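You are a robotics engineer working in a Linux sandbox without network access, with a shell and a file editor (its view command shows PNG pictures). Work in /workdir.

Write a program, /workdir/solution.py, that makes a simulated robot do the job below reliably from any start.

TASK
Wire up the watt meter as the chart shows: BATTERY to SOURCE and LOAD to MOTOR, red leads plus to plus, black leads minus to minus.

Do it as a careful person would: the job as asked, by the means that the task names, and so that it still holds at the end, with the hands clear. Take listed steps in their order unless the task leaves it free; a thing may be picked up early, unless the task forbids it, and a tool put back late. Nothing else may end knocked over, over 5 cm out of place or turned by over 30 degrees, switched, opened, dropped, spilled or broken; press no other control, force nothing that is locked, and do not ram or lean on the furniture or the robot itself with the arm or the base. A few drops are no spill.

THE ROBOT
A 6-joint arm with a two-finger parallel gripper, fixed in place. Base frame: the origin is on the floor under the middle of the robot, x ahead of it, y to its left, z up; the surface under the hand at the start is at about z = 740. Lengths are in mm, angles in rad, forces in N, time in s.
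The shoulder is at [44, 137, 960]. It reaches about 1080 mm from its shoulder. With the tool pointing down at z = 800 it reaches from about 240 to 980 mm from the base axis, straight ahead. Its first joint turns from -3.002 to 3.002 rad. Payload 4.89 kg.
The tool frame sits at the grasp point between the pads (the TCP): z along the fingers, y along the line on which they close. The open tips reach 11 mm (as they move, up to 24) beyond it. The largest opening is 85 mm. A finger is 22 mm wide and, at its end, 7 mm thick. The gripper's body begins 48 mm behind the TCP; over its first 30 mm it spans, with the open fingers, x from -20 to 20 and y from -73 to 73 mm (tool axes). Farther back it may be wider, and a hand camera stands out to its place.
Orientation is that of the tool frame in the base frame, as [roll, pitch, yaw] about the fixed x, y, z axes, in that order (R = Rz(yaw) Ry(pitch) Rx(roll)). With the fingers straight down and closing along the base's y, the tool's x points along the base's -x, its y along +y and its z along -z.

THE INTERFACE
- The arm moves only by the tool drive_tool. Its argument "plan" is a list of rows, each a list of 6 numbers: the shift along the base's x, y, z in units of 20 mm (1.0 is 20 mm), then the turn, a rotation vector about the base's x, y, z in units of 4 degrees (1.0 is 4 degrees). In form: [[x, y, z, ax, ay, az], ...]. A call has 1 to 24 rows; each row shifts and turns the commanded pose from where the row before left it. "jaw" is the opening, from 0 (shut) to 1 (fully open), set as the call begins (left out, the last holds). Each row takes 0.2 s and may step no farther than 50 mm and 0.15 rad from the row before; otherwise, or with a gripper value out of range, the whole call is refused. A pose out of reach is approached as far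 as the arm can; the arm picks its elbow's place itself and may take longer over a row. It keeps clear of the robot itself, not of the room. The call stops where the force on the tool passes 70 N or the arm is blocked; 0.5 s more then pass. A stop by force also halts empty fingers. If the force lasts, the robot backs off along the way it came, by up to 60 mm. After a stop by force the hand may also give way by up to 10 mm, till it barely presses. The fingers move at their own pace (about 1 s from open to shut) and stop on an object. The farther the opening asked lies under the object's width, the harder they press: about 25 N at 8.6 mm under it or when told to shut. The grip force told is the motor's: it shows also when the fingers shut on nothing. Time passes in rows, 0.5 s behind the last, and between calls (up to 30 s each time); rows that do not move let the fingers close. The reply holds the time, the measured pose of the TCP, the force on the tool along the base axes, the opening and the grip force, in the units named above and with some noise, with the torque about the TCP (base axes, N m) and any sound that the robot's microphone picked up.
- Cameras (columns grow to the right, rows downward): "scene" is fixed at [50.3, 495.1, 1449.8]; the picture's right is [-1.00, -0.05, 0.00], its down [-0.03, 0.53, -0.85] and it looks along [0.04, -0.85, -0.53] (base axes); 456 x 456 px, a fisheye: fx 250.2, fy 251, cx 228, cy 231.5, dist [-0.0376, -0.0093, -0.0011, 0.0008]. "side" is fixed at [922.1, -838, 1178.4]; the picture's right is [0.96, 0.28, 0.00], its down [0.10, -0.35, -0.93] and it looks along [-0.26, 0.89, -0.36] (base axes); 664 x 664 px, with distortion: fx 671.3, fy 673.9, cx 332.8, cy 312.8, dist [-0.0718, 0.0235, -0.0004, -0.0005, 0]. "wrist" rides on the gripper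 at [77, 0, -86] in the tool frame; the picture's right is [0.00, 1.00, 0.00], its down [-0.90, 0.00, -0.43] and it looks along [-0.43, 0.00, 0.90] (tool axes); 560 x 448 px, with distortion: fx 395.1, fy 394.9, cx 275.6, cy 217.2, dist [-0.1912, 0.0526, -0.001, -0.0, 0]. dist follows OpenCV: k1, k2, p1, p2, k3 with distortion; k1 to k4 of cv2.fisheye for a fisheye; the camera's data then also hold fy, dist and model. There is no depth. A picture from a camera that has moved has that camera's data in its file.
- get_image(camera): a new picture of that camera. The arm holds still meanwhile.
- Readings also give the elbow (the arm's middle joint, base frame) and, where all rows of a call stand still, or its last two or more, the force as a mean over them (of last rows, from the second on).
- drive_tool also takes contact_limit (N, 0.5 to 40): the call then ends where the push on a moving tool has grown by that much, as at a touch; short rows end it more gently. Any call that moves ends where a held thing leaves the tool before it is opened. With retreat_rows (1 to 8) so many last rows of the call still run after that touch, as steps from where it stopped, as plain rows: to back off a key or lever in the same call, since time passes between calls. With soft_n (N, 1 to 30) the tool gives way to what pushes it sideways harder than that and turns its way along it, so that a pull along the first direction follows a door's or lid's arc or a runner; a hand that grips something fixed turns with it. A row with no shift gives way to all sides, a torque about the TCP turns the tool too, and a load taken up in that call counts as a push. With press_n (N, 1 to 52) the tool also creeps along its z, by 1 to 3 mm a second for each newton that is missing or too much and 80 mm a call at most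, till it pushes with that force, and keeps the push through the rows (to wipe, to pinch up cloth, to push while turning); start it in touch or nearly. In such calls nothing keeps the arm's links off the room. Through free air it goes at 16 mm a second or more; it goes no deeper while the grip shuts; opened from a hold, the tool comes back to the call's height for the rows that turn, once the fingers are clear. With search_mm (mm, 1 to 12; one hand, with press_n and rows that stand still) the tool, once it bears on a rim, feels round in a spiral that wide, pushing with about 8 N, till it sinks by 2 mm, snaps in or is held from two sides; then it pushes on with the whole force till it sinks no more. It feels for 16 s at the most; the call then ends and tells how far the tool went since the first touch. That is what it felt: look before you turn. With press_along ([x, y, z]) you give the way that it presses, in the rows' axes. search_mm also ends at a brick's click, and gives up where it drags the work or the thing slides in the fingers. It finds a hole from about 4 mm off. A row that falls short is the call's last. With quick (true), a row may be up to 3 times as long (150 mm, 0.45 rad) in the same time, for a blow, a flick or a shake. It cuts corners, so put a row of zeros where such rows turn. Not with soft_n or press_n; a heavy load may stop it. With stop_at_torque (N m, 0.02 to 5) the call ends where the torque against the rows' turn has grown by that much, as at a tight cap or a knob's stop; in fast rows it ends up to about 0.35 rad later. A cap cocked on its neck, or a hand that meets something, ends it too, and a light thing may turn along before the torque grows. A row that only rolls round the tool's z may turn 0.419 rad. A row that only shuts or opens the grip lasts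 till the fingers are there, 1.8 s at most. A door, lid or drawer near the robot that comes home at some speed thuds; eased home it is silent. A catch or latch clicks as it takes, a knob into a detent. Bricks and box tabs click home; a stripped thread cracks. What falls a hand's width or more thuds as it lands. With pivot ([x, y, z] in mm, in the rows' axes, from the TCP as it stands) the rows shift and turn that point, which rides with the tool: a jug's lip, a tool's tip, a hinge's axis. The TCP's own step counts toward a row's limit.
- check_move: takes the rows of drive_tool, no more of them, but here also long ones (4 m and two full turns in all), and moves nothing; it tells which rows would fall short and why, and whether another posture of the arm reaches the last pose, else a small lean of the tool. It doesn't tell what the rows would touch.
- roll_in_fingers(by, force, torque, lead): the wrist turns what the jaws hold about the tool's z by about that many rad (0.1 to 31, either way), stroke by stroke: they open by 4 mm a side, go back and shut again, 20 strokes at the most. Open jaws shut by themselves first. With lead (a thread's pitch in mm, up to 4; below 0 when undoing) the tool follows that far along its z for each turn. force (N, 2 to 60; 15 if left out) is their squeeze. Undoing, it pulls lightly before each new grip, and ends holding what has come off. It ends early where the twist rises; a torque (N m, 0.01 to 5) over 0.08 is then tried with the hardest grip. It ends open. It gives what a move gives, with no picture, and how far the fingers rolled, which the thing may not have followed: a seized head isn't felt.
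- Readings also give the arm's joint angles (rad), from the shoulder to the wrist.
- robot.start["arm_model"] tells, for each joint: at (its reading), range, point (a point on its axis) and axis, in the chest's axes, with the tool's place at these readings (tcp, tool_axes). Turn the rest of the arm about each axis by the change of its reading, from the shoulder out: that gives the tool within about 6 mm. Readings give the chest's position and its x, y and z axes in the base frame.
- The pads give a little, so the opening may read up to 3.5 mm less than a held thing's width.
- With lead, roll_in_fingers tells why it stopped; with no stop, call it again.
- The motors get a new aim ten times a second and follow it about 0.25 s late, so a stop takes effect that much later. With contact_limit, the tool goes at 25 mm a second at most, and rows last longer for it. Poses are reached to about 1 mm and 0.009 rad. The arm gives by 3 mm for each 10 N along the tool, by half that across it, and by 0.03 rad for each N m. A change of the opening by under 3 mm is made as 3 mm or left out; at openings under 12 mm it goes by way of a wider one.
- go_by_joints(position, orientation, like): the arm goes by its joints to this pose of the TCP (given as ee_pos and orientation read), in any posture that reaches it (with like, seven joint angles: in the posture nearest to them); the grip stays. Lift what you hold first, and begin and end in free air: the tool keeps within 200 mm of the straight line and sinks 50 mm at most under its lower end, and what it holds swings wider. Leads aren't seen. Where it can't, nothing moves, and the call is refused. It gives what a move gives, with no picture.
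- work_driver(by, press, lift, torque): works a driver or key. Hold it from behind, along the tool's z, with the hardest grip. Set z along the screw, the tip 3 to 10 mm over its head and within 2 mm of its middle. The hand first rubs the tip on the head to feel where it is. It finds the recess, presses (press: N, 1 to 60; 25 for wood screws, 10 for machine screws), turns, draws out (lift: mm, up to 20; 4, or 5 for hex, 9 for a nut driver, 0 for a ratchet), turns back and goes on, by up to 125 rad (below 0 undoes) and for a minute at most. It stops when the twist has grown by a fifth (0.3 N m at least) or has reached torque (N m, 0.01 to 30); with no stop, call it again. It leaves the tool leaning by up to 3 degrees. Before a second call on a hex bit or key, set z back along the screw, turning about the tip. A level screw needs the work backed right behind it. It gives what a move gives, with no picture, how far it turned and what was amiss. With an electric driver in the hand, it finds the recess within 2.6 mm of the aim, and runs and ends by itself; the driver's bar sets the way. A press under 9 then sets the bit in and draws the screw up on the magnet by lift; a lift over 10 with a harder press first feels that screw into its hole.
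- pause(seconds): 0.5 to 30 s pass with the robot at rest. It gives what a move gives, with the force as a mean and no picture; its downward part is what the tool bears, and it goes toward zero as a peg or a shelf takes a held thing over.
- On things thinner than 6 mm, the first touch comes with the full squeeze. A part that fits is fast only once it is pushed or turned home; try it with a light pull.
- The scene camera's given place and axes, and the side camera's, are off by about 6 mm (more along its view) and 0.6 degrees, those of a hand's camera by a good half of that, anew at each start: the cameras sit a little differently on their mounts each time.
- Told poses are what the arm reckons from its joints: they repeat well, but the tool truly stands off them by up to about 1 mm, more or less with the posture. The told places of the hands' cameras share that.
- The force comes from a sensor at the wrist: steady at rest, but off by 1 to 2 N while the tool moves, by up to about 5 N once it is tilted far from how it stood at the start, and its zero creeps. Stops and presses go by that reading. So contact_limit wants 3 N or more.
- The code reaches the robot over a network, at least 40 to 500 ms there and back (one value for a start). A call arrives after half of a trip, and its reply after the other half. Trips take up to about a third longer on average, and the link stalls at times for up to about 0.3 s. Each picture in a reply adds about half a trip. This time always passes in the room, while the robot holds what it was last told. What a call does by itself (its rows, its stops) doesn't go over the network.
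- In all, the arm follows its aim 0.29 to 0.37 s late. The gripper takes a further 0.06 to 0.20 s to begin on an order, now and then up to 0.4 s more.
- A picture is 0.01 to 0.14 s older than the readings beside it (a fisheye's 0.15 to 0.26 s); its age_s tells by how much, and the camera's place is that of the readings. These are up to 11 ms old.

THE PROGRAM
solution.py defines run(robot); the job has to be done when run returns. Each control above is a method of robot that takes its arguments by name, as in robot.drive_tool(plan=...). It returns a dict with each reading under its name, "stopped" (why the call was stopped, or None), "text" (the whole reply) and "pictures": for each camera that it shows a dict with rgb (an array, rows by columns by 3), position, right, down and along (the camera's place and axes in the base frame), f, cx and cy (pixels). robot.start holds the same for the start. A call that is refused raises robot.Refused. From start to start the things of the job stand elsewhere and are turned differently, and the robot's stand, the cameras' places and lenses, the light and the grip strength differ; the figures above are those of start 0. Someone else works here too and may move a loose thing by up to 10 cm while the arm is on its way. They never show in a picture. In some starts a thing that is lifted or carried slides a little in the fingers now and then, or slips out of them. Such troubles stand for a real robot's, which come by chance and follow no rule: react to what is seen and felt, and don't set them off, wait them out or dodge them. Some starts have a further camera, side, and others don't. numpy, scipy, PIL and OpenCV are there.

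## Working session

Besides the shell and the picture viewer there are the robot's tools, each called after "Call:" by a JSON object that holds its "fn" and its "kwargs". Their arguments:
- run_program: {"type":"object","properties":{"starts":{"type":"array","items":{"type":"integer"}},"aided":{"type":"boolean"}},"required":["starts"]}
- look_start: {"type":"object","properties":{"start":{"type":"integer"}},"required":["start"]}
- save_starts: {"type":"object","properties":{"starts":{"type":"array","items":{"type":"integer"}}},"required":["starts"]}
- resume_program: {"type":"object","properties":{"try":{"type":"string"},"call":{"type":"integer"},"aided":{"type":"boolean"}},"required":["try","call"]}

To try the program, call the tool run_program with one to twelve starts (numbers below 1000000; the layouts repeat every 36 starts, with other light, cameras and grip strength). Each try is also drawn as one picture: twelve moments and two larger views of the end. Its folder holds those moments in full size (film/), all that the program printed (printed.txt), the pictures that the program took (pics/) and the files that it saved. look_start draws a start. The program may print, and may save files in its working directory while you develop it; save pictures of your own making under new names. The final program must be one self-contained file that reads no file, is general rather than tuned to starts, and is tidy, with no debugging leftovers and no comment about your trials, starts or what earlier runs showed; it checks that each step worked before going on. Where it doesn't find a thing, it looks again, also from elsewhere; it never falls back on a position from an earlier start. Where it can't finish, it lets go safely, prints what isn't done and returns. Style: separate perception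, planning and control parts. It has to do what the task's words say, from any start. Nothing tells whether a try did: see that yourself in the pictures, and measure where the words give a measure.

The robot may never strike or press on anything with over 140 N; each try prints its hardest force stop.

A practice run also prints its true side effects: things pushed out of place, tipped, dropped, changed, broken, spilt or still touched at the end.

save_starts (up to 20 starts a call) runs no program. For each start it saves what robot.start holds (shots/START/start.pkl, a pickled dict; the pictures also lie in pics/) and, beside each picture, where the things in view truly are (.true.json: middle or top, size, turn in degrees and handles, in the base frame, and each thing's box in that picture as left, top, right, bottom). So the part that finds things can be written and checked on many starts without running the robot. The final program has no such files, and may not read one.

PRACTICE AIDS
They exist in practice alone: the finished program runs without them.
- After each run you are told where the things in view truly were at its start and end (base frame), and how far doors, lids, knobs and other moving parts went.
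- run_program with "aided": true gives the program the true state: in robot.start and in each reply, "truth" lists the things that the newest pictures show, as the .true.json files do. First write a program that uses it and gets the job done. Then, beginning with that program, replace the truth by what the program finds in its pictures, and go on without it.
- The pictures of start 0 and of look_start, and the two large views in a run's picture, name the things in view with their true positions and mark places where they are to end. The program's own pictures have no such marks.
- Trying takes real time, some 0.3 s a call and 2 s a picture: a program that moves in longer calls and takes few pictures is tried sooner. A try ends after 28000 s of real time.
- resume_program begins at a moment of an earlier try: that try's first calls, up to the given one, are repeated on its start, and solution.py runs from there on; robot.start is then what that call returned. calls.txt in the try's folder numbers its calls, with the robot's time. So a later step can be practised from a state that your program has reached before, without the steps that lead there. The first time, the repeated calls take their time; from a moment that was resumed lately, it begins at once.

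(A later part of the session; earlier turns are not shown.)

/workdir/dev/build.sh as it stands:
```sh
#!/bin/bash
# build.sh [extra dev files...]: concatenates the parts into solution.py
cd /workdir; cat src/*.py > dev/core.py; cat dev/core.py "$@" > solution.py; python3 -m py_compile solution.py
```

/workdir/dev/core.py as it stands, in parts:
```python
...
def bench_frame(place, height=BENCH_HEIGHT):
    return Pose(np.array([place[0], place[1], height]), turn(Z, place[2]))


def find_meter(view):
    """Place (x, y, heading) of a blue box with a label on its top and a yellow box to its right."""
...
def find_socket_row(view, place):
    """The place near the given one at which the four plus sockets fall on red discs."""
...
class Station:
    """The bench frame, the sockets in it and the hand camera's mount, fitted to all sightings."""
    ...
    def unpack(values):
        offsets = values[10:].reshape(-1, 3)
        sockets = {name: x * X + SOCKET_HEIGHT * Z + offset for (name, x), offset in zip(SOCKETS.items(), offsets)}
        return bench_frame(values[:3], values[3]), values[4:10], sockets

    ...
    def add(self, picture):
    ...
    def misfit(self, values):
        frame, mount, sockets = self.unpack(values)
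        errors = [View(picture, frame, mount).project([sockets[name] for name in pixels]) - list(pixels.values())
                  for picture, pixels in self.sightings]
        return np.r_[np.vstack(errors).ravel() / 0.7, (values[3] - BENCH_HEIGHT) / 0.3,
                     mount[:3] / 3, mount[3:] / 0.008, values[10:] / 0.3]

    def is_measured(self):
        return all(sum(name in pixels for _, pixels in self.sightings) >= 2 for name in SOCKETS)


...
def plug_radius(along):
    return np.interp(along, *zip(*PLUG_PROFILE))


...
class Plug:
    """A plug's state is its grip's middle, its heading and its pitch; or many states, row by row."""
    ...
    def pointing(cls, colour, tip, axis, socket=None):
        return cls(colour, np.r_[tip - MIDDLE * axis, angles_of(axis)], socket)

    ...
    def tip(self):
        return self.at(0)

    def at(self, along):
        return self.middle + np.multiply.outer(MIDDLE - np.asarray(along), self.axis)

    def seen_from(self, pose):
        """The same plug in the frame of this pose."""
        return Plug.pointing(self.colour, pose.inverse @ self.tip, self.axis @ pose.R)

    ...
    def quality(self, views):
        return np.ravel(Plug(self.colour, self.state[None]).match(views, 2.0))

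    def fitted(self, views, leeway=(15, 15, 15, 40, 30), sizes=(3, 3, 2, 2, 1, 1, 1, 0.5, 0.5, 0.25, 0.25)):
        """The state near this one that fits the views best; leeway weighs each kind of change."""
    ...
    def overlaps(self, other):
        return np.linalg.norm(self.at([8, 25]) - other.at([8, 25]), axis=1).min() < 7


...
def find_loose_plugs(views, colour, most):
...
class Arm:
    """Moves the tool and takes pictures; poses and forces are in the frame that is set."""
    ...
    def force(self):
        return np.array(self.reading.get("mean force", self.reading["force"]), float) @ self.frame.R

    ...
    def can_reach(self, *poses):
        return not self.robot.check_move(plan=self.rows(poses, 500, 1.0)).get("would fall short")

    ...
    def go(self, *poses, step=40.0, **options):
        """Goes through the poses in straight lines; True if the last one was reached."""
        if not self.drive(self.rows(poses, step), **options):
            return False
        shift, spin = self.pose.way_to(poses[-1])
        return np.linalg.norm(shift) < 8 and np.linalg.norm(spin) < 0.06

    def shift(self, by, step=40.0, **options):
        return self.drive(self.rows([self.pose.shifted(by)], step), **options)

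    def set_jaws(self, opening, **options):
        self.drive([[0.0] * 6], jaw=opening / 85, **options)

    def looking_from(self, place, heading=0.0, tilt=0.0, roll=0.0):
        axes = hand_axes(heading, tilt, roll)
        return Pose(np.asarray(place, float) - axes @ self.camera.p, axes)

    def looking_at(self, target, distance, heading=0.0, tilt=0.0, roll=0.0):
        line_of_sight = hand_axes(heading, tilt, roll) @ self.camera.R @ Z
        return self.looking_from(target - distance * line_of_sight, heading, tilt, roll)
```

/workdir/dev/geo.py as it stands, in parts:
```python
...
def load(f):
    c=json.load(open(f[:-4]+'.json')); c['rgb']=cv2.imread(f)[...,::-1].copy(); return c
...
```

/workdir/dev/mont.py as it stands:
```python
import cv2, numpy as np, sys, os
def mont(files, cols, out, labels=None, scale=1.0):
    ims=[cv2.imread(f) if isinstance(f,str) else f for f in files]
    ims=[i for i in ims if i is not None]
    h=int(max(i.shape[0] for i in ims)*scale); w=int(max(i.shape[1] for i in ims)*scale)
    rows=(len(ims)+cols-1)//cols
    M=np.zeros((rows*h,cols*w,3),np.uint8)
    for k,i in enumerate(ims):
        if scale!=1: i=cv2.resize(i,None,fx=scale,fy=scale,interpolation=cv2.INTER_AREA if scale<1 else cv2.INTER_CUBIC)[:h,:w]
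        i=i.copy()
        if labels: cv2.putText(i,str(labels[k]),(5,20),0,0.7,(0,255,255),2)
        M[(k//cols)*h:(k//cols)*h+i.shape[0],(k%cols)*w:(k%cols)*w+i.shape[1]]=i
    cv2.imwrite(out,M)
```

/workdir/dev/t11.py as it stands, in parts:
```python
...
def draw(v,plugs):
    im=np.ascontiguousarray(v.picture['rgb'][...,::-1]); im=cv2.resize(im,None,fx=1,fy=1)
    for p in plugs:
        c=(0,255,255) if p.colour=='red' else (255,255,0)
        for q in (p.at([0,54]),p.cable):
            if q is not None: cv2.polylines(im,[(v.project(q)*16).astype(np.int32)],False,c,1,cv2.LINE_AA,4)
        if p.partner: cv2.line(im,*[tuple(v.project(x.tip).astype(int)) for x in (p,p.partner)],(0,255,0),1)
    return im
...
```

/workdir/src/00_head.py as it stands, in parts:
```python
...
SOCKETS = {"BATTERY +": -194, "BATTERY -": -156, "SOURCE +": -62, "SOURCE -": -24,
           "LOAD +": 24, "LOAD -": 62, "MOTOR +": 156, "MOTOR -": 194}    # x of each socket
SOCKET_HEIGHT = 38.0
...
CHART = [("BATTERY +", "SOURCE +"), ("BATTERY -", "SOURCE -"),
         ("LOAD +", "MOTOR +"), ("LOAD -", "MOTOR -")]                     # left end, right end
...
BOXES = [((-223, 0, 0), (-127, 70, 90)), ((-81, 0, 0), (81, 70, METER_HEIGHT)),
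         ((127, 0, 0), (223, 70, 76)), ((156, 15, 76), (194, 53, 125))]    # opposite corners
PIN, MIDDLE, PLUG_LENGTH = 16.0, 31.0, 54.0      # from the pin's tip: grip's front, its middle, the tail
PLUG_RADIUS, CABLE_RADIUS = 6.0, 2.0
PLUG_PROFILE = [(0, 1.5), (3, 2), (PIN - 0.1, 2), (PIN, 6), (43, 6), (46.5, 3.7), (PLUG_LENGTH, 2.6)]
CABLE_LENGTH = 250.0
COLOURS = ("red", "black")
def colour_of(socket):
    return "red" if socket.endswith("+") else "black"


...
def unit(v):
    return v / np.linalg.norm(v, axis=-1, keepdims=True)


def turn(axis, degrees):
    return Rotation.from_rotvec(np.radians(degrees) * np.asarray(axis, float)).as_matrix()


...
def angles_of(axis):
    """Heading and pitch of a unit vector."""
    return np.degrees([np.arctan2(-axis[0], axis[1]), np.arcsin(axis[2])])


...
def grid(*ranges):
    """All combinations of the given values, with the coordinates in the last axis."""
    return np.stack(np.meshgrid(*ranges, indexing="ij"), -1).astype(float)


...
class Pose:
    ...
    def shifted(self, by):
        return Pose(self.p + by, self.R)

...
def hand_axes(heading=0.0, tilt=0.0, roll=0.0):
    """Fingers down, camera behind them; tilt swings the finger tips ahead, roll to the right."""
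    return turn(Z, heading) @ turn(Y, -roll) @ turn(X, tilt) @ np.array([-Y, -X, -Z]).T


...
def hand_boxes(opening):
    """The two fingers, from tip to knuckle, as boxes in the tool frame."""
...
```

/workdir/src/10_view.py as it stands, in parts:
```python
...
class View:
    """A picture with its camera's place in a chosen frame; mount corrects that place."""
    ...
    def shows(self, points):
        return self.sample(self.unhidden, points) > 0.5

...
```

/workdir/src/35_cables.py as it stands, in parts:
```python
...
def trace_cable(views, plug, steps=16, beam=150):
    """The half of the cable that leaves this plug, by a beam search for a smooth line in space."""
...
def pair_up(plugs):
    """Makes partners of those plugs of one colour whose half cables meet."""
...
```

View /workdir/view/a.png

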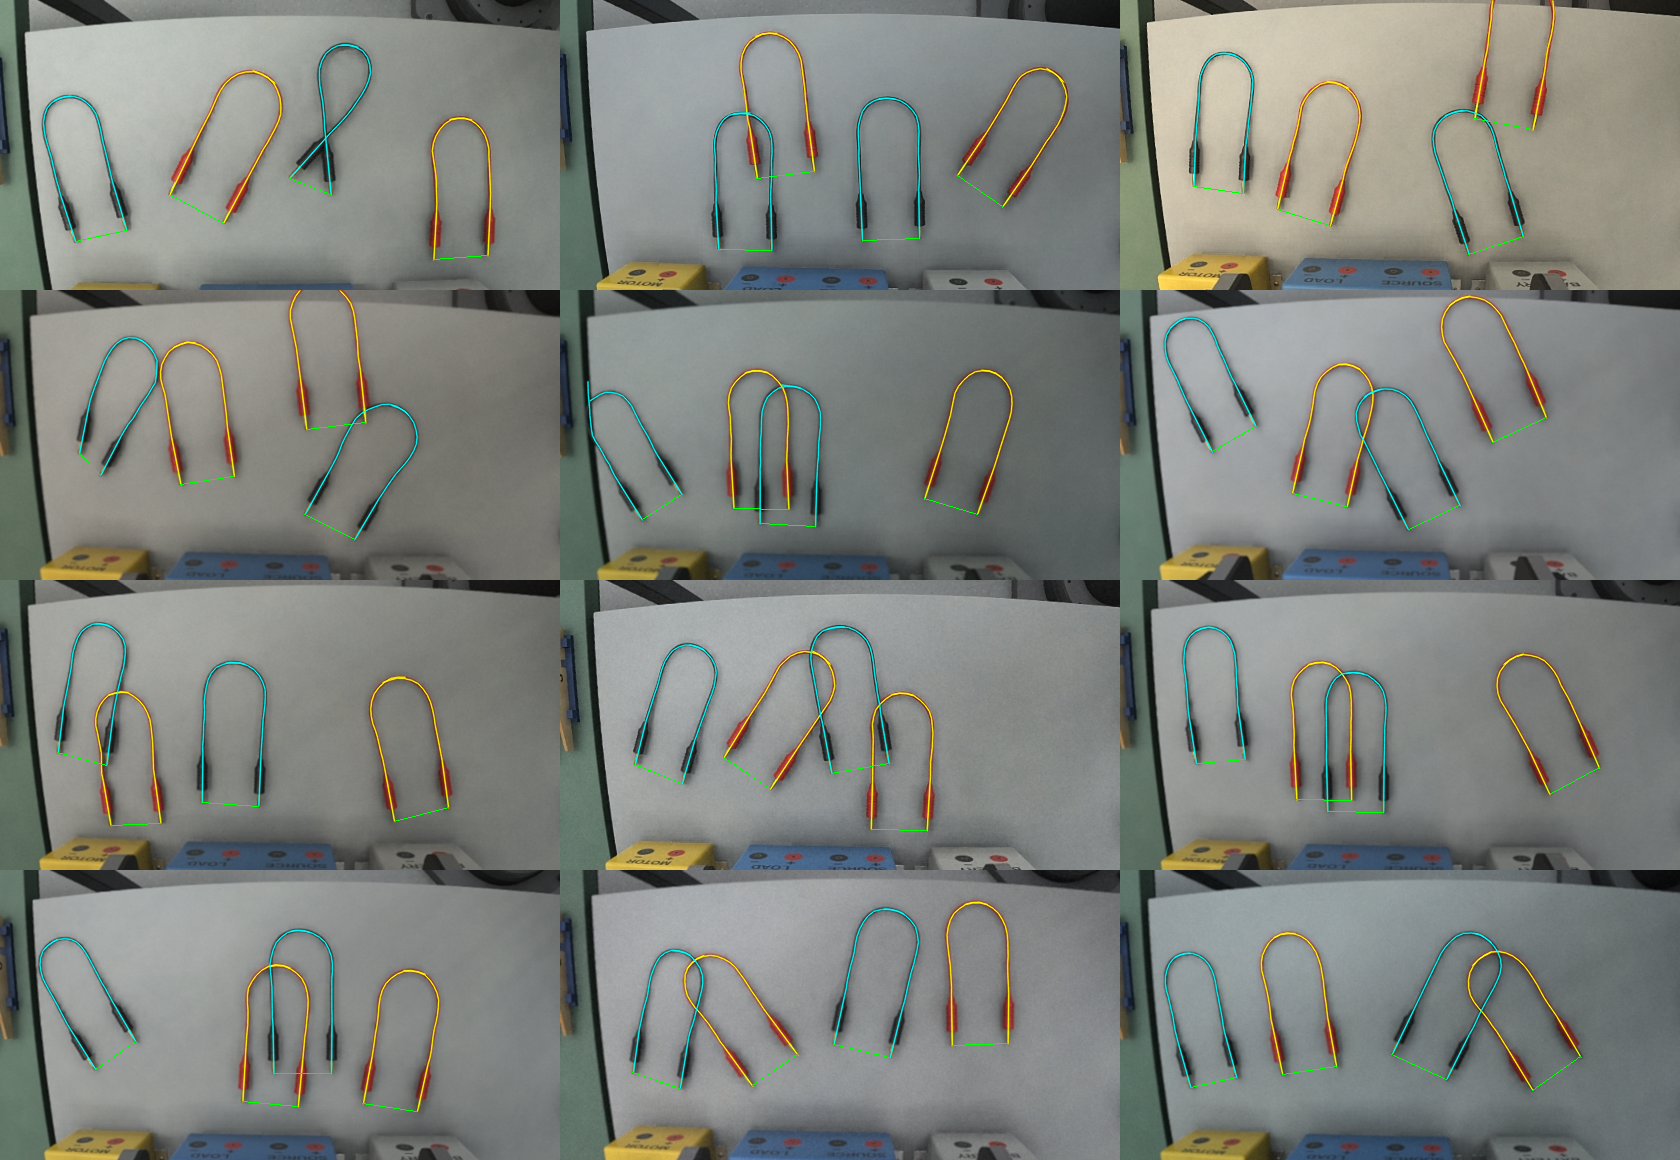

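```bash
cd /workdir && sed -i 's/CABLE_LENGTH = 250.0/CABLE_LENGTH = 228.0/' src/00_head.py && cat >> src/35_cables.py <<'E'
def find_seated_plug(views, name, socket):
    """The plug that sticks in this socket, if there is one."""
    guess = Plug.pointing(colour_of(name), socket + (PIN - 2) * Y, Y, name)
    plug = guess.fitted(views, leeway=(1, 15, 1, 4, 4))
    return plug if plug.quality(views)[0] > 0.35 else None


def find_leads(views, sockets):
    """All plugs in view, seated or loose, each with its half cable and its partner."""
    everything = []
    for colour in COLOURS:
        seated = [find_seated_plug(views, name, socket) for name, socket in sockets.items() if colour_of(name) == colour]
        seated = [plug for plug in seated if plug]
        plugs = seated + find_loose_plugs(views, colour, 4 - len(seated))
        for plug in plugs:
            plug.cable = trace_cable(views, plug)
        pair_up(plugs)
        everything += plugs
    return everything


E
cat > src/40_plan.py <<'E'
# ======================================================================================
# Planning
# ======================================================================================

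TILT = 10.0          # keeps the knuckles off the boxes
GRIP_DEPTH = 20.0    # a held plug's axis crosses the tool's z this far beyond the TCP
HAND_BODY = [((-22, -55, -80), (22, 55, -32)), ((-42, -42, -220), (42, 42, -80)), ((40, -35, -125), (105, 35, -62))]
BOX_POINTS = np.vstack([grid(*(np.linspace(low, high, int(high - low) // 8 + 1) for low, high in zip(*box))).reshape(-1, 3)
                        for box in BOXES])
OTHER_END = {one: other for pair in CHART for one, other in (pair, pair[::-1])}


@dataclass
class Grasp:
    along: float      # the middle of the pads, from the pin's tip
    opening: float
    aside: float      # the plug's offset from the middle between the open fingers

    def pose(self, plug):
        axes = hand_axes(plug.state[3], TILT + plug.state[4])
        return Pose(plug.at(self.along) - axes @ [0, self.aside, GRIP_DEPTH], axes)

    def room(self, plug, points, radii):
        """Least distance between the hand, with the gap between its fingers, and the given balls."""
        fingers = [(low * (1, 0, 1) - high * Y, high) for low, high in hand_boxes(self.opening) if low[1] > 0]
        local = self.pose(plug).inverse @ points
        beyond = np.array([np.maximum(low - local, local - high) for low, high in np.array(fingers + HAND_BODY)])
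        return (np.linalg.norm(np.maximum(beyond, 0), axis=2) + np.minimum(beyond.max(2), 0) - radii).min()


GRASPS = [(Grasp(along, opening, aside), abs(along - 33) / 3 + (24 - opening) / 3 + abs(aside) / 3)
          for along in (33, 30, 37) for opening, aside in ((24, 0), (24, 3), (24, -3), (18, 0))]


@dataclass
class Step:
    plug: Plug
    socket: str
    grasp: Grasp
    cost: float


def densified(line, spacing=3.0):
    lengths = np.r_[0, np.cumsum(np.linalg.norm(np.diff(line, axis=0), axis=1))]
    return np.array([np.interp(np.arange(0, lengths[-1], spacing), lengths, values) for values in line.T]).T


def obstacles(plugs, target):
    """Everything but the target plug and the start of its cable, as centres and radii of balls."""
    along = np.arange(2, PLUG_LENGTH, 3)
    parts = [(densified(plug.cable)[10 * (plug is target):], CABLE_RADIUS) for plug in plugs]
    parts += [(plug.at(along), plug_radius(along)) for plug in plugs if plug is not target]
    return (np.vstack([points for points, _ in parts]),
            np.concatenate([np.broadcast_to(radius, len(points)) for points, radius in parts]))


def is_covered(plug, points):
    """Whether something lies on the plug or hangs over it."""
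    offsets = points[:, None] - plug.at(np.arange(2, PLUG_LENGTH + 1, 4))
    return bool(np.any((np.linalg.norm(offsets[..., :2], axis=2) < 5) & (offsets[..., 2] > 2)))


def socket_for(plug, plugs):
    """Where a loose plug belongs, or None while that can't be told."""
    partner = plug.partner
    taken = {other.socket for other in plugs}
    if partner is None:
        return None
    if partner.socket:
        return None if OTHER_END[partner.socket] in taken else OTHER_END[partner.socket]
    pairs = [pair for pair in CHART if colour_of(pair[0]) == plug.colour and not taken & set(pair)]
    if not pairs:
        return None
    others = [other.middle[0] for other in plugs if other.colour == plug.colour and other not in (plug, partner)]
    left_lead = (plug.middle[0] + partner.middle[0]) / 2 < (np.mean(others) if others else 0)
    left_end = np.cross(plug.axis + partner.axis, plug.middle - partner.middle)[2] > 0
    return pairs[0 if left_lead else -1][0 if left_end else 1]


def order_cost(plug, socket):
    """Finish a lead before the next is begun, and begin it so that its loose end is left in the open."""
    if plug.partner.socket:
        return -8
    between = min(SOCKETS[socket], SOCKETS[OTHER_END[socket]]), max(SOCKETS[socket], SOCKETS[OTHER_END[socket]])
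    outer = any(between[0] < x < between[1] and abs(x - SOCKETS[socket]) < 50 for x in SOCKETS.values())
    return 2 * outer + abs(plug.state[3]) / 40 - plug.middle[1] / 40


def possible_steps(plugs, failed):
    """The ways to go on, the most promising first; failed holds the steps that came to nothing."""
    steps = []
    for plug in plugs:
        socket = None if plug.socket else socket_for(plug, plugs)
        if socket is None:
            continue
        points, radii = obstacles(plugs, plug)
        cost = order_cost(plug, socket) + 12 * is_covered(plug, points)
        tried = [step.grasp for step in failed if step.plug.overlaps(plug)]
        for grasp, awkwardness in GRASPS:
            if grasp.room(plug, BOX_POINTS, 0) > 3:
                crowding = max(0, 3 - grasp.room(plug, points, radii))
                steps.append(Step(plug, socket, grasp,
                                  cost + awkwardness + 3 * crowding + 4 * len(tried) + 10 * tried.count(grasp)))
    return sorted(steps, key=lambda step: step.cost)


def open_connections(plugs):
    """The connections of the chart that aren't made."""
    made = {(plug.socket, plug.partner.socket) for plug in plugs if plug.partner}
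    return [pair for pair in CHART if pair not in made]


def aiming_pose(held, tip, roll):
    """The tool's pose that puts the tip of a held plug (tool frame) there, pointing into the boxes."""
    heading, pitch = angles_of(hand_axes(0, TILT) @ held.axis)
    axes = hand_axes(0, np.clip(TILT - pitch, TILT - 3, TILT + 15), roll)
    return Pose(tip - axes @ held.tip, axes)


E
cat > src/60_job.py <<'E'
# ======================================================================================
# Control: the job
# ======================================================================================

SEARCH_AZIMUTHS = (0, 35, 70, 35, 0, -35, -70)
SOCKET_LOOKS = ((-110, 330, -15, 10), (-175, 210, 30, 15), (-110, 210, -35, 15), (0, 200, 0, 25),
                (90, 210, 35, 15), (150, 210, -35, 20))      # x looked at, distance, heading, tilt
SURVEY_LOOKS = ((90, 10), (-45, 3), (-180, 0))               # camera's x, roll
CARRY_HEIGHT = 60.0
STANDOFF = 58.0
GIVE = 0.3           # mm that the arm yields per N


class Setback(Exception):
    """A step didn't work out; a new look tells how to go on."""


class Job:
    def __init__(self, robot):
        self.arm, self.station = Arm(robot), None
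        self.first_pictures = robot.start["pictures"]
        self.failed = []

    # ---- looking

    def look(self):
        return self.station.view(self.arm.picture())

    def meter_guesses(self):
        for picture in sorted(self.first_pictures.values(), key=lambda picture: -picture["f"]):
            yield find_meter(View(picture))
        for azimuth in SEARCH_AZIMUTHS:
            self.arm.frame = Pose()
            self.arm.go(Pose(turn(Z, azimuth) @ [560, 0, 1110], hand_axes(azimuth - 90, 10)))
            yield find_meter(View(self.arm.picture()))

    def measure_station(self):
        arm = self.arm
        for guess in filter(lambda place: place is not None, self.meter_guesses()):
            arm.frame = bench_frame(guess)
            arm.go(arm.looking_from([0, -170, 420]))
            view = View(arm.picture())
            place = find_meter(view)
            place = find_socket_row(view, guess if place is None else place)
            if place is None:
                continue
            self.station = Station(place)
            self.station.add(view.picture)
            for x, distance, heading, tilt in SOCKET_LOOKS:
                arm.frame = self.station.frame
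                arm.go(arm.looking_at(x * X + SOCKET_HEIGHT * Z, distance, heading, tilt))
                self.station.add(arm.picture())
            arm.frame = self.station.frame
            if self.station.is_measured():
                return True
        return False

    def survey(self):
        views = []
        for x, roll in sorted(SURVEY_LOOKS, reverse=bool(self.arm.pose.p[0] > 0)):
            self.arm.go(self.arm.looking_from([x, -155, 420], 0, -12, roll), jaw=1.0)
            views.append(self.look())
        return find_leads(views, self.station.sockets)

    def held_plug(self, expected):
        """The plug in the fingers, in the tool frame, as a new picture shows it."""
        view, pose = self.look(), self.arm.pose
        plug = expected.seen_from(pose.inverse).fitted([view], leeway=(6, 6, 1.5, 4, 20))
        if min(plug.quality([view])) < 0.2:
            raise Setback("the plug isn't seen in the fingers")
        return plug.seen_from(pose)

    # ---- handling

    def travel(self, *poses, **options):
        if not self.arm.go(*poses, **options):
            raise Setback(self.arm.reading["stopped"] or "a pose is out of reach")

    def check_hold(self):
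        if not 8.5 < self.arm.opening < 13.5:
            raise Setback("the fingers don't hold the plug alone")

    def pick_up(self, plug, grasp):
        arm = self.arm
        pose = grasp.pose(plug)
        self.travel(pose @ Pose(-65 * Z), jaw=grasp.opening / 85)
        view = self.look()
        if plug.middle[2] < PLUG_RADIUS + 2 and abs(plug.state[4]) < 6:
            plug = Plug(plug.colour, plug.state * (1, 1, 0, 1, 0) + (0, 0, PLUG_RADIUS, 0, 0))
        seen = plug.fitted([view], leeway=(15, 15, 0.3, 40, 1))
        if seen.quality([view])[0] < 0.35 or np.linalg.norm(seen.tip - plug.tip) > 8:
            raise Setback("the plug has moved")
        pose = grasp.pose(seen)
        self.travel(pose @ Pose(-55 * Z), pose @ Pose(-16 * Z), step=15)
        arm.go(pose @ Pose(1.5 * Z), step=1.2, contact_limit=3)
        if (pose.inverse @ arm.pose).p[2] < -3:
            raise Setback("something lies under the fingers")
        arm.set_jaws(0)
        self.check_hold()
        held = seen.seen_from(arm.pose)
        return Plug.pointing(held.colour, held.tip * (1, 0, 1), unit(held.axis * (1, 0, 1)))

    def carry(self, held, socket):
        arm = self.arm
        ahead = socket - STANDOFF * Y
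        roll = next((roll for roll in (0, 8, 16, 24)
                     if arm.can_reach(aiming_pose(held, socket + (PIN + 8) * Y + 15 * X, roll))), 24)
        middle = arm.pose @ held.middle
        lifted = arm.pose.shifted([0, min(0, -60 - middle[1]), CARRY_HEIGHT - middle[2]])
        self.travel(arm.pose.shifted(8 * Z), lifted, aiming_pose(held, ahead + (CARRY_HEIGHT - ahead[2]) * Z, roll),
                    aiming_pose(held, ahead, roll), step=14)
        self.check_hold()
        return roll

    def insert(self, held, socket, roll):
        arm = self.arm
        for rise in (0, 3, -3, 6):
            held = self.held_plug(held)
            aim = socket + rise * Z
            self.travel(aiming_pose(held, aim - 7 * Y, roll), step=12)
            self.check_hold()
            arm.go(aiming_pose(held, aim + 8 * Y, roll), step=1.2, contact_limit=8)
            if (arm.pose @ held.tip)[1] > 4.5:
                return self.push_home(held)
            self.travel(aiming_pose(held, socket - STANDOFF * Y, roll), step=12)
        raise Setback("the pin doesn't find the hole")

    def push_home(self, held):
        arm = self.arm
        arm.shift((PIN + 9 - (arm.pose @ held.tip)[1]) * Y, step=1.0, contact_limit=17)
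        snapped = "snap" in str(arm.reading.get("heard", ""))
        arm.shift(GIVE * min(arm.force[1], 0) * Y)
        arm.set_jaws(22)
        self.withdraw()
        return snapped

    def withdraw(self):
        self.arm.go(self.arm.pose @ Pose(-30 * Z), self.arm.pose @ Pose(-80 * Z), step=15)

    def let_go(self):
        """Lays down whatever is held and lifts the open hand."""
        arm = self.arm
        if 2 < arm.opening < 16 and arm.pose.p[2] > 32:
            arm.shift(min(0, -75 - arm.pose.p[1]) * Y, step=12)
            arm.shift((27 - arm.pose.p[2]) * Z, step=4, contact_limit=4)
        arm.set_jaws(max(22, arm.opening))
        if arm.pose.p[2] < 150:
            self.withdraw()

    def do(self, step):
        socket = self.station.sockets[step.socket]
        try:
            held = self.pick_up(step.plug, step.grasp)
            snapped = self.insert(held, socket, self.carry(held, socket))
            print(f"{step.socket}: plugged in" + ("" if snapped else ", but no snap was heard"))
        except Setback as setback:
            print(f"{step.socket}: {setback}")
            self.failed.append(step)
            self.let_go()

    def wire_up(self):
        """Returns the connections that are still open."""
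        if not self.measure_station():
            return CHART
        for _ in range(16):
            plugs = self.survey()
            if not open_connections(plugs):
                break
            steps = possible_steps(plugs, self.failed)
            step = next((step for step in steps[:40] if self.arm.can_reach(step.grasp.pose(step.plug) @ Pose(-65 * Z), step.grasp.pose(step.plug))), None)
            if step is None:
                break
            self.do(step)
        return open_connections(plugs)


def run(robot):
    missing = Job(robot).wire_up()
    for one, other in missing:
        print(f"Not done: the {colour_of(one)} lead from {one} to {other}.")
    if not missing:
        print("Done: all four leads are plugged in as the chart shows.")
E
cat > dev/hook.py <<'E'

# ---------------- development logging ----------------
import pickle, time, builtins
np.set_printoptions(suppress=True,precision=1,linewidth=220)
LOG=None; CALLS=[0]
def log(*a):
    global LOG
    LOG=LOG or open('log.txt','w'); builtins.print(*a,file=LOG); LOG.flush()
def print(*a):
    log('##',*a)
    if 'plugged in' not in str(a[0]) or 'Done' in a[0] or 'no snap' in a[0]: builtins.print(*a)
class Spy:
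    def __init__(s,r): s.r=r; s.start=r.start; s.truth=None
    def __getattr__(s,k):
        def f(**kw):
            CALLS[0]+=1; r=getattr(s.r,k)(**kw)
            if k=='get_image': s.truth=r.get('truth')
            return r
        return f
_drive=Arm.drive
def drive(s,rows,**o):
    r=_drive(s,rows,**o); l=s.reading
    if s.pose.p[2]<130 or l['stopped']:
        log('   c%d'%CALLS[0],'t',l['t'],s.pose.p,'F',s.force,'w',l['grip_width'],l['grasp_force'],o or '',(l['stopped'] or '')[:50],l.get('heard',''))
    return r
Arm.drive=drive
def desc(p): return f"{p.colour[0]}{p.state}{p.socket or ''}"
_fl=find_leads; NS=[0]
def find_leads(views,sockets):
    t=time.process_time(); P=_fl(views,sockets); NS[0]+=1
    pickle.dump(dict(values=JOB[0].station.values,pics=[v.picture for v in views],truth=JOB[0].arm.robot.truth),open('s%02d.pkl'%NS[0],'wb'))
    log('SURVEY',NS[0],'call',CALLS[0],'cpu %.1f'%(time.process_time()-t),len(P),'plugs; seated',[(p.socket[0]+p.socket[-1],round(float(p.tip[1]),1),round(float(p.quality(views)[0]),2)) for p in P if p.socket],'unpaired',sum(p.partner is None for p in P))
    return P
_do=Job.do
def do(s,st):
    pts,rad=obstacles(LAST[0],st.plug)
    log('STEP',desc(st.plug),'->',st.socket,st.grasp,'cost %.1f room %.1f'%(st.cost,st.grasp.room(st.plug,pts,rad)),'covered',is_covered(st.plug,pts)); return _do(s,st)
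Job.do=do
_ps=possible_steps; LAST=[0]
def possible_steps(plugs,*a):
    LAST[0]=plugs; return _ps(plugs,*a)
_hp=Job.held_plug; NH=[0]
def held_plug(s,e):
    _look=s.look
    def look():
        v=_look(); NH[0]+=1; pickle.dump(dict(values=s.station.values,pic=v.picture,pose=(s.arm.pose.p,s.arm.pose.R),exp=(e.colour,e.state),truth=s.arm.robot.truth),open('h%02d.pkl'%NH[0],'wb')); return v
    s.look=look
    try: h=_hp(s,e)
    finally: del s.look
    R=hand_axes(0,TILT)
    log('   held',NH[0],'tip',R@h.tip,'expected',R@e.tip,'angles',angles_of(R@h.axis)); return h
Job.held_plug=held_plug
_init=Job.__init__; JOB=[0]
def init(s,r): _init(s,Spy(r)); JOB[0]=s
Job.__init__=init
_ms=Job.measure_station
def ms(s):
    r=_ms(s)
    if r: log('STATION',s.station.values[:7],s.station.values[7:10]*1000,'res %.2f'%(np.abs(s.station.misfit(s.station.values)[:-31]).mean()*.7))
    return r
Job.measure_station=ms
E
dev/build.sh dev/hook.py
```

```text
(no output)
```

Call:
{"fn": "run_program", "kwargs": {"starts": [5], "aided": true}}

```text
start 5: the program ran to its end; ended at 377 s after 226 calls; force stops 0; side effects: none; picture: runs/010_start5/film.png
truly, at the start (base frame, mm): red test lead middle [621.0, -86.0, 743.0]; red banana plug middle [650.0, -5.0, 746.0], turned -41.0 degrees; red banana plug middle [696.0, -45.0, 746.0], turned -41.0 degrees; black test lead middle [709.0, -159.0, 743.0]; black banana plug middle [760.0, -90.0, 746.0], turned -58.0 degrees; black banana plug middle [793.0, -142.0, 746.0], turned -58.0 degrees; red test lead middle [772.0, -294.0, 743.0]; red banana plug middle [801.0, -213.0, 746.0], turned -41.0 degrees; red banana plug middle [848.0, -254.0, 746.0], turned -41.0 degrees; black test lead middle [875.0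, -379.0, 743.0]; black banana plug middle [883.0, -293.0, 746.0], turned -26.0 degrees; black banana plug middle [939.0, -321.0, 746.0], turned -26.0 degrees; leaflet middle [621.0, 353.0, 873.0], turned -45.0 degrees; copper stator middle [576.0, 117.0, 751.0], turned -45.0 degrees; large motor bell middle [488.0, 35.0, 756.0], turned -45.0 degrees; brass nut middle [403.0, 78.0, 747.0], turned -45.0 degrees
truly, at the end (base frame, mm): red test lead middle [719.0, -106.0, 769.0]; red banana plug middle [724.0, -6.0, 778.0], turned -45.0 degrees; red banana plug middle [817.0, -99.0, 778.0], turned -45.0 degrees; black test lead middle [746.0, -131.0, 767.0]; black banana plug middle [750.0, -34.0, 778.0], turned -45.0 degrees; black banana plug middle [847.0, -123.0, 778.0], turned -45.0 degrees; red test lead middle [873.0, -258.0, 770.0]; red banana plug middle [881.0, -157.0, 778.0], turned -45.0 degrees; red banana plug middle [970.0, -254.0, 778.0], turned -46.0 degrees; black test lead middle [899.0, -283.0, 766.0]; black banana plug middle [908.0, -184.0, 778.0], turned -45.0 degrees; black banana plug middle [998.0, -281.0, 778.0], turned -45.0 degrees; large motor bell middle [488.0, 35.0, 756.0], turned -45.0 degrees; copper stator middle [576.0, 117.0, 751.0], turned -45.0 degrees; wiring chart middle [993.0, -12.0, 873.0], turned -45.0 degrees; brass nut middle [403.0, 78.0, 747.0], turned -45.0 degrees
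BATTERY -: plugged in, but no snap was heard
SOURCE +: plugged in, but no snap was heard
BATTERY +: plugged in, but no snap was heard
MOTOR +: the pin doesn't find the hole
MOTOR -: plugged in, but no snap was heard
MOTOR +: plugged in, but no snap was heard
Done: all four leads are plugged in as the chart shows.
```

```bash
cd /workdir && head -70 runs/010_start5/log.txt | cut -c1-200; grep -E "^(##|SURVEY|STEP)" runs/010_start5/log.txt | tail -n +9 | cut -c1-220
```

```text
   c9 t 13.9 [  0.6 -49.3 118.5] F [-0.4  0.1  0.3] w 85.1 0.1   
   c13 t 19.9 [123.1 -41.3 129.9] F [-0.1 -0.6 -0.1] w 85.1 0.0   
STATION [ 872.6 -131.8  315.   740.     0.1   -0.    -5.3] [-3.3  4.7 -4.1] res 0.08
SURVEY 1 call 20 cpu 1.5 8 plugs; seated [] unpaired 0
STEP b[-109.8  -53.     6.   -12.6   -1.2] -> BATTERY - Grasp(along=33, opening=24, aside=0) cost 1.6 room 33.9 covered False
   c22 t 31.3 [-112.2  -66.9   89.4] F [-0.1 -0.5  0.3] w 24.4 0.1 {'jaw': 0.2823529411764706}  
   c24 t 33.3 [-112.4  -60.8   41.9] F [ 0.3 -0.6  0.1] w 24.4 0.0   
   c25 t 37.3 [-111.5  -58.3   25.2] F [-0.1 -0.2  0.5] w 24.4 0.1 {'contact_limit': 3} stopped in row 15: the force on the tool changed b 
   c26 t 39.0 [-111.7  -58.3   25.5] F [-0.4 -0.6  1. ] w 11.8 38.6 {'jaw': 0.0}  
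   c28 t 42.3 [-155.5  -94.8   56.6] F [0.1 0.  0.3] w 11.8 38.3   
   held 1 tip [  0.1  37.  -19.1] expected [ -0.   36.5 -19.7] angles [1.3 1.7]
   c30 t 44.5 [-156.8  -42.8   58.7] F [ 0.1 -1.1 -0.1] w 11.8 39.1   
   c31 t 47.8 [-156.   -30.5   58.7] F [-1.8 -6.4  1.1] w 11.8 39.5 {'contact_limit': 8}  
   c32 t 50.9 [-156.2  -25.4   58.8] F [-0.4 -0.7  0. ] w 11.8 39.0 {'contact_limit': 17} stopped in row 12: the force on the tool changed b 
   c33 t 52.0 [-156.2  -25.6   58.6] F [-2.2 -2.8  0.1] w 11.8 39.1   
   c34 t 53.4 [-155.5  -24.9   58.7] F [-0.6 -1.3  0.1] w 21.5 0.0 {'jaw': 0.25882352941176473}  
## BATTERY -: plugged in, but no snap was heard
SURVEY 2 call 41 cpu 1.4 8 plugs; seated [('B-', 17.5, 0.61)] unpaired 0
STEP b[-51.  -65.5   6.  -33.5  -0.6] -> SOURCE - Grasp(along=33, opening=24, aside=0) cost -8.0 room 36.6 covered False
   c43 t 66.1 [-59.7 -78.3  90.3] F [ 0.3 -0.6  0.1] w 24.1 0.1 {'jaw': 0.2823529411764706}  
   c45 t 68.1 [-55.7 -72.6  41.3] F [-0.4 -0.4  0.5] w 24.1 0.0   
   c46 t 72.0 [-54.2 -70.   25.1] F [0.5 0.2 1.7] w 24.1 0.3 {'contact_limit': 3}  
   c47 t 73.7 [-54.5 -70.2  25.4] F [-0.1 -0.4  3. ] w 11.5 38.9 {'jaw': 0.0}  
   c49 t 77.2 [-24.5 -94.8  56.2] F [ 0.  -0.4  0.4] w 11.5 39.0   
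   held 2 tip [  0.3  37.6 -20. ] expected [ -0.   36.9 -19.3] angles [-0.6  0.2]
   c51 t 79.4 [-24.2 -44.1  58.3] F [-0.1 -0.7 -0.3] w 11.5 39.3   
   c52 t 82.9 [-24.3 -31.8  57.7] F [-0.5 -5.6 -1. ] w 11.5 38.4 {'contact_limit': 8}  
   c53 t 87.3 [-24.3 -20.7  57.8] F [-0.1 -2.3 -1.5] w 11.5 39.1 {'contact_limit': 17} stopped in row 19: the force on the tool changed b snap
   c54 t 88.4 [-24.3 -20.7  57.8] F [ 0.4 -1.1 -2.7] w 11.5 38.5   
   c55 t 89.6 [-24.2 -21.   58.9] F [ 0.2 -0.7 -0.7] w 22.6 0.1 {'jaw': 0.25882352941176473}  
## SOURCE -: plugged in
SURVEY 3 call 62 cpu 1.4 8 plugs; seated [('B-', 17.5, 0.6), ('S-', 17.0, 0.75)] unpaired 0
STEP r[-185.2  -66.7    6.     4.6   -1.2] -> SOURCE + Grasp(along=33, opening=24, aside=0) cost 1.8 room 6.0 covered False
   c64 t 103.2 [-183.6  -81.8   90.7] F [ 0.2 -0.5  0. ] w 24.1 0.0 {'jaw': 0.2823529411764706}  
   c66 t 105.2 [-184.8  -74.6   41.4] F [-0.3 -0.4  0.4] w 24.1 0.0   
   c67 t 109.1 [-185.5  -71.7   25.2] F [ 0.1 -0.4  1.1] w 24.1 0.1 {'contact_limit': 3}  
   c68 t 110.5 [-185.4  -71.8   25.5] F [ 0.4 -0.5  1.2] w 11.8 39.0 {'jaw': 0.0}  
   c70 t 114.8 [-62.2 -94.2  57. ] F [ 0.  -0.4  0.2] w 11.8 38.6   
   held 3 tip [  0.   36.5 -19.2] expected [ -0.   36.5 -19.6] angles [-0.   1.1]
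   c72 t 117.1 [-62.2 -43.2  57.8] F [ 0.  -0.7  0.1] w 11.8 39.1   
   c73 t 120.5 [-62.2 -30.2  58.3] F [-2.1 -6.1  0.2] w 11.8 39.0 {'contact_limit': 8}  
   c74 t 124.0 [-62.2 -24.1  58. ] F [-0.1 -1.6 -1.4] w 11.8 39.3 {'contact_limit': 17} stopped in row 14: the force on the tool changed b 
   c75 t 125.1 [-62.3 -24.2  58. ] F [-0.4 -0.4 -0.2] w 11.8 39.4   
   c76 t 126.3 [-62.3 -24.2  58. ] F [-0.  -0.7 -0.3] w 21.5 0.0 {'jaw': 0.25882352941176473}  
## SOURCE +: plugged in, but no snap was heard
SURVEY 4 call 83 cpu 1.4 8 plugs; seated [('S+', 16.8, 0.86), ('B-', 17.2, 0.61), ('S-', 17.0, 0.74)] unpaired 0
STEP r[-194.   -96.4    7.    58.1   -1.2] -> BATTERY + Grasp(along=33, opening=24, aside=0) cost -8.0 room 12.3 covered False
   c85 t 139.4 [-181.4 -103.6   90.8] F [ 0.3 -0.1  0.4] w 23.7 0.0 {'jaw': 0.2823529411764706}  
   c87 t 141.4 [-188.2 -100.2   41.5] F [-0.1 -0.3  0.5] w 23.7 0.0   
   c88 t 145.3 [-190.9  -99.5   25.2] F [-0.4 -0.3  1.1] w 23.7 0.4 {'contact_limit': 3} stopped in row 15: the force on the tool changed b 
   c89 t 147.0 [-190.9  -99.5   25.5] F [-0.1 -0.1  1.5] w 11.5 38.5 {'jaw': 0.0}  
   c91 t 151.2 [-193.9  -95.    57.4] F [ 0.3 -0.4  0.4] w 11.5 39.1   
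   held 4 tip [  0.2  36.3 -19.5] expected [ -0.   36.6 -19.6] angles [0.6 0.6]
   c93 t 153.4 [-194.8  -43.    57.4] F [ 0.5 -0.6 -0.3] w 11.5 38.9   
   c94 t 157.0 [-194.3  -28.8   58.5] F [ 0.2 -3.3  1.6] w 11.5 39.1 {'contact_limit': 8}  
   c95 t 160.1 [-194.4  -24.9   58.8] F [-0.1 -2.8  1.3] w 11.5 38.9 {'contact_limit': 17} stopped in row 12: the force on the tool changed b 
   c96 t 161.3 [-194.5  -25.    58.7] F [-0.1 -1.1  2.3] w 11.5 39.4   
   c97 t 162.8 [-194.4  -25.1   57.7] F [ 0.1 -0.7  0.8] w 22.6 0.1 {'jaw': 0.25882352941176473}  
## BATTERY +: plugged in, but no snap was heard
SURVEY 5 call 104 cpu 1.4 8 plugs; seated [('B+', 17.2, 0.78), ('S+', 17.0, 0.85), ('B-', 17.5, 0.61), ('S-', 17.0, 0.73)] unpaired 0
STEP r[  69.4 -107.2    6.2    4.    -0.6] -> MOTOR + Grasp(along=33, opening=24, aside=0) cost 2.8 room 25.2 covered False
   c106 t 174.8 [  70.7 -122.8   89.8] F [ 0.  -0.1  0.7] w 24.4 0.1 {'jaw': 0.2823529411764706}  
   c108 t 176.8 [  69.9 -115.2   41. ] F [ 0.  -0.1  0. ] w 24.4 0.0   
   c109 t 180.7 [  68.4 -111.6   25.1] F [-0.5  0.1  1.6] w 24.4 0.1 {'contact_limit': 3}  
   c110 t 182.4 [  68.3 -111.8   25.4] F [-0.4 -0.3  1.7] w 11.8 39.0 {'jaw': 0.0}  
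   c113 t 186.7 [154.1 -93.9  56.7] F [ 0.1 -0.5  0. ] w 11.5 38.9   
   held 5 tip [  0.5  34.5 -19.8] expected [ -0.   36.  -19.4] angles [ 0. -0.]
   c115 t 188.9 [152.4 -41.7  57.4] F [-0.1 -0.6 -0.2] w 11.5 38.9   
   c116 t 192.2 [152.8 -30.8  59.3] F [-0.8 -2.2  1.7] w 11.5 38.9 {'contact_limit': 8} stopped in row 13: the force on the tool changed b 
   c117 t 194.3 [153.3 -92.7  56.4] F [-0.   0.3 -0.1] w 11.5 38.7   
## SOURCE +: plugged in, but no snap was heard
SURVEY 4 call 83 cpu 1.4 8 plugs; seated [('S+', 16.8, 0.86), ('B-', 17.2, 0.61), ('S-', 17.0, 0.74)] unpaired 0
STEP r[-194.   -96.4    7.    58.1   -1.2] -> BATTERY + Grasp(along=33, opening=24, aside=0) cost -8.0 room 12.3 covered False
## BATTERY +: plugged in, but no snap was heard
SURVEY 5 call 104 cpu 1.4 8 plugs; seated [('B+', 17.2, 0.78), ('S+', 17.0, 0.85), ('B-', 17.5, 0.61), ('S-', 17.0, 0.73)] unpaired 0
STEP r[  69.4 -107.2    6.2    4.    -0.6] -> MOTOR + Grasp(along=33, opening=24, aside=0) cost 2.8 room 25.2 covered False
## MOTOR +: the pin doesn't find the hole
SURVEY 6 call 139 cpu 1.4 8 plugs; seated [('B+', 10.5, 0.88), ('S+', 17.0, 0.85), ('B-', 17.5, 0.6), ('S-', 17.0, 0.73)] unpaired 0
STEP b[ 123.8 -110.2    5.2   18.8    0.6] -> LOAD - Grasp(along=33, opening=24, aside=0) cost 3.2 room 6.6 covered False
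## LOAD -: plugged in
SURVEY 7 call 160 cpu 1.2 8 plugs; seated [('B+', 10.7, 0.88), ('S+', 17.0, 0.85), ('B-', 17.5, 0.61), ('S-', 17.0, 0.74), ('L-', 17.3, 0.74)] unpaired 0
STEP b[183.3 -86.6   6.5 -41.5  -2.5] -> MOTOR - Grasp(along=33, opening=24, aside=0) cost -8.0 room 3.2 covered False
## MOTOR -: plugged in, but no snap was heard
SURVEY 8 call 183 cpu 1.3 8 plugs; seated [('B+', 11.0, 0.88), ('S+', 17.0, 0.83), ('B-', 17.2, 0.59), ('S-', 17.5, 0.74), ('L-', 17.3, 0.74), ('M-', 17.5, 0.64)] unpaired 0
STEP r[142.  -86.8   5.8  -2.8  -1.9] -> MOTOR + Grasp(along=30, opening=24, aside=-3) cost 4.2 room 3.0 covered False
## MOTOR +: plugged in, but no snap was heard
SURVEY 9 call 205 cpu 1.7 8 plugs; seated [('B+', 10.5, 0.89), ('S+', 17.0, 0.83), ('M+', 9.7, 0.87), ('B-', 17.5, 0.61), ('S-', 17.0, 0.75), ('L-', 17.2, 0.74), ('M-', 17.0, 0.6)] unpaired 0
STEP r[  44.5 -101.     5.8   53.2   -2.5] -> LOAD + Grasp(along=33, opening=24, aside=0) cost -8.0 room 5.0 covered False
## LOAD +: plugged in
SURVEY 10 call 226 cpu 1.5 8 plugs; seated [('B+', 10.5, 0.88), ('S+', 16.8, 0.86), ('L+', 16.8, 0.97), ('M+', 17.7, 0.7), ('B-', 17.2, 0.6), ('S-', 17.0, 0.77), ('L-', 17.2, 0.7), ('M-', 17.2, 0.61)] unpaired 0
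## Done: all four leads are plugged in as the chart shows.
```

```bash
cd /workdir && grep -n -i "stopped" runs/010_start5/calls.txt | head -8 | cut -c1-400; sed -n 30,34p runs/010_start5/calls.txt | cut -c1-300; sed -n 70,100p runs/010_start5/log.txt | cut -c1-180; cat > dev/t12.py <<'E'
import sys,pickle,time,glob; sys.path.insert(0,'dev')
from core import *
from mont import mont
from t11 import draw
def station(D):
    st=Station([0,0,0]); st.values=D['values']; st.frame,st.mount,st.sockets=Station.unpack(D['values']); return st
if __name__=='__main__':
    D=pickle.load(open(sys.argv[1],'rb')); st=station(D); V=[st.view(p) for p in D['pics']]
    P=find_leads(V,st.sockets)
    for p in P: print(p.colour,p.state.round(1),p.socket,p.quality(V).round(2))
    ims=[v.picture['rgb'][60:330,:,::-1] for v in V]+[draw(v,P)[60:330] for v in V]
    mont([ims[i] for i in (0,3,1,4,2,5)],2,'view/a.png',scale=1.5)
E
python3 dev/t12.py runs/010_start5/s10.pkl
```

```text
30 44.5 s drive_tool
31 47.8 s drive_tool
32 50.9 s drive_tool
33 52.0 s drive_tool
34 53.4 s drive_tool
   c117 t 194.3 [153.3 -92.7  56.4] F [-0.   0.3 -0.1] w 11.5 38.7   
   held 6 tip [  0.4  34.5 -19.9] expected [  0.5  34.5 -19.8] angles [-0.1  0.6]
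   c119 t 196.5 [153.  -41.2  60.2] F [ 0.2 -0.6 -0.2] w 11.5 38.8   
   c120 t 200.3 [152.8 -30.1  60. ] F [ 0.1 -1.4 -2.3] w 11.5 39.0 {'contact_limit': 8} stopped in row 13: the force on the tool changed b 
   c121 t 202.4 [153.2 -91.7  59.8] F [-0.1  0.1 -0.4] w 11.5 38.3   
   held 7 tip [  0.3  35.  -20.6] expected [  0.4  34.5 -19.9] angles [ 0.1 -0.6]
   c123 t 204.6 [152.3 -42.2  54.5] F [ 0.1 -0.6 -0.1] w 11.5 39.0   
   c124 t 207.3 [152.6 -36.1  54.9] F [ 0.2 -1.5 -0.4] w 11.5 39.3 {'contact_limit': 8} stopped in row 10: the force on the tool changed b 
   c125 t 209.2 [152.6 -93.1  57.8] F [ 0.4 -0.1 -0.2] w 11.5 39.0   
   held 8 tip [  0.5  34.5 -19.7] expected [  0.3  35.  -20.6] angles [ 0. -0.]
   c127 t 211.4 [152.1 -41.1  62.7] F [ 0.1 -0.6 -0.5] w 11.5 38.5   
   c128 t 214.1 [153.  -35.7  64.1] F [ 0.1 -1.8 -0.7] w 11.5 38.9 {'contact_limit': 8} stopped in row 10: the force on the tool changed b 
   c129 t 215.9 [152.  -92.2  57. ] F [0.3 0.1 0.2] w 11.5 38.7   
## MOTOR +: the pin doesn't find the hole
   c130 t 217.0 [152.1 -92.2  57. ] F [ 0.1 -0.   0. ] w 11.5 38.9   
   c131 t 219.5 [152.  -92.1  26.9] F [0.4 0.1 0. ] w 11.5 38.6 {'contact_limit': 4}  
   c132 t 220.9 [152.  -92.1  27.1] F [ 0.2 -0.2  0.5] w 22.6 0.0 {'jaw': 0.25882352941176473}  
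   c133 t 223.2 [ 142.  -106.8  105.3] F [ 0.1 -0.1 -0.4] w 22.6 0.1   
SURVEY 6 call 139 cpu 1.4 8 plugs; seated [('B+', 10.5, 0.88), ('S+', 17.0, 0.85), ('B-', 17.5, 0.6), ('S-', 17.0, 0.73)] unpaired 0
STEP b[ 123.8 -110.2    5.2   18.8    0.6] -> LOAD - Grasp(along=33, opening=24, aside=0) cost 3.2 room 6.6 covered False
   c141 t 234.3 [ 129.3 -127.    87.9] F [-0.4  0.3  0.1] w 24.1 0.0 {'jaw': 0.2823529411764706}  
   c143 t 236.3 [ 126.6 -117.4   41.9] F [-0.2 -0.2  0.4] w 24.1 0.0   
   c144 t 240.3 [ 125.1 -114.9   24.9] F [-0.1 -0.4  0.7] w 24.1 0.3 {'contact_limit': 3} stopped in row 15: the force on the tool changed b 
   c145 t 242.0 [ 125.  -114.9   25.2] F [-0.4 -0.5  1. ] w 11.8 38.6 {'jaw': 0.0}  
   c147 t 245.5 [ 62. -94.  57.] F [-0.1 -0.6  0.2] w 11.8 39.3   
   held 9 tip [  0.4  36.5 -18.9] expected [ -0.   36.2 -19. ] angles [0.6 1. ]
   c149 t 247.7 [ 61.6 -43.2  57.7] F [-0.3 -0.8 -0.3] w 11.8 38.8   
   c150 t 251.2 [ 62.1 -30.6  57.5] F [-1.6 -6.6  0.4] w 11.8 38.6 {'contact_limit': 8}  
   c151 t 255.6 [ 62.2 -20.1  57.7] F [-0.8 -1.6 -0.6] w 11.8 38.7 {'contact_limit': 17} stopped in row 19: the force on the tool changed b snap
   c152 t 256.7 [ 62.3 -20.2  57.6] F [-0.3 -0.7 -0.7] w 11.8 39.1   
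   c153 t 258.2 [ 62.2 -20.3  57.7] F [-0.2 -0.8 -0.1] w 21.5 0.0 {'jaw': 0.25882352941176473}  
red [-193.6  -20.5   38.     0.6    0. ] BATTERY + [0.9 0. ]
red [-61.7 -14.2  38.   -0.6   0.6] SOURCE + [0.9 0. ]
red [ 24.5 -14.2  38.2   0.    0.6] LOAD + [1. 0.]
red [156.3 -13.3  38.   -1.9   0.6] MOTOR + [0.7 0. ]
black [-155.8  -13.8   38.     0.     0.6] BATTERY - [0.6 0. ]
black [-23.7 -14.   38.    0.    0. ] SOURCE - [0.8 0. ]
black [ 62.3 -13.7  38.    0.6   0.6] LOAD - [0.7 0. ]
black [194.  -13.8  38.    0.    0. ] MOTOR - [0.6 0. ]
```

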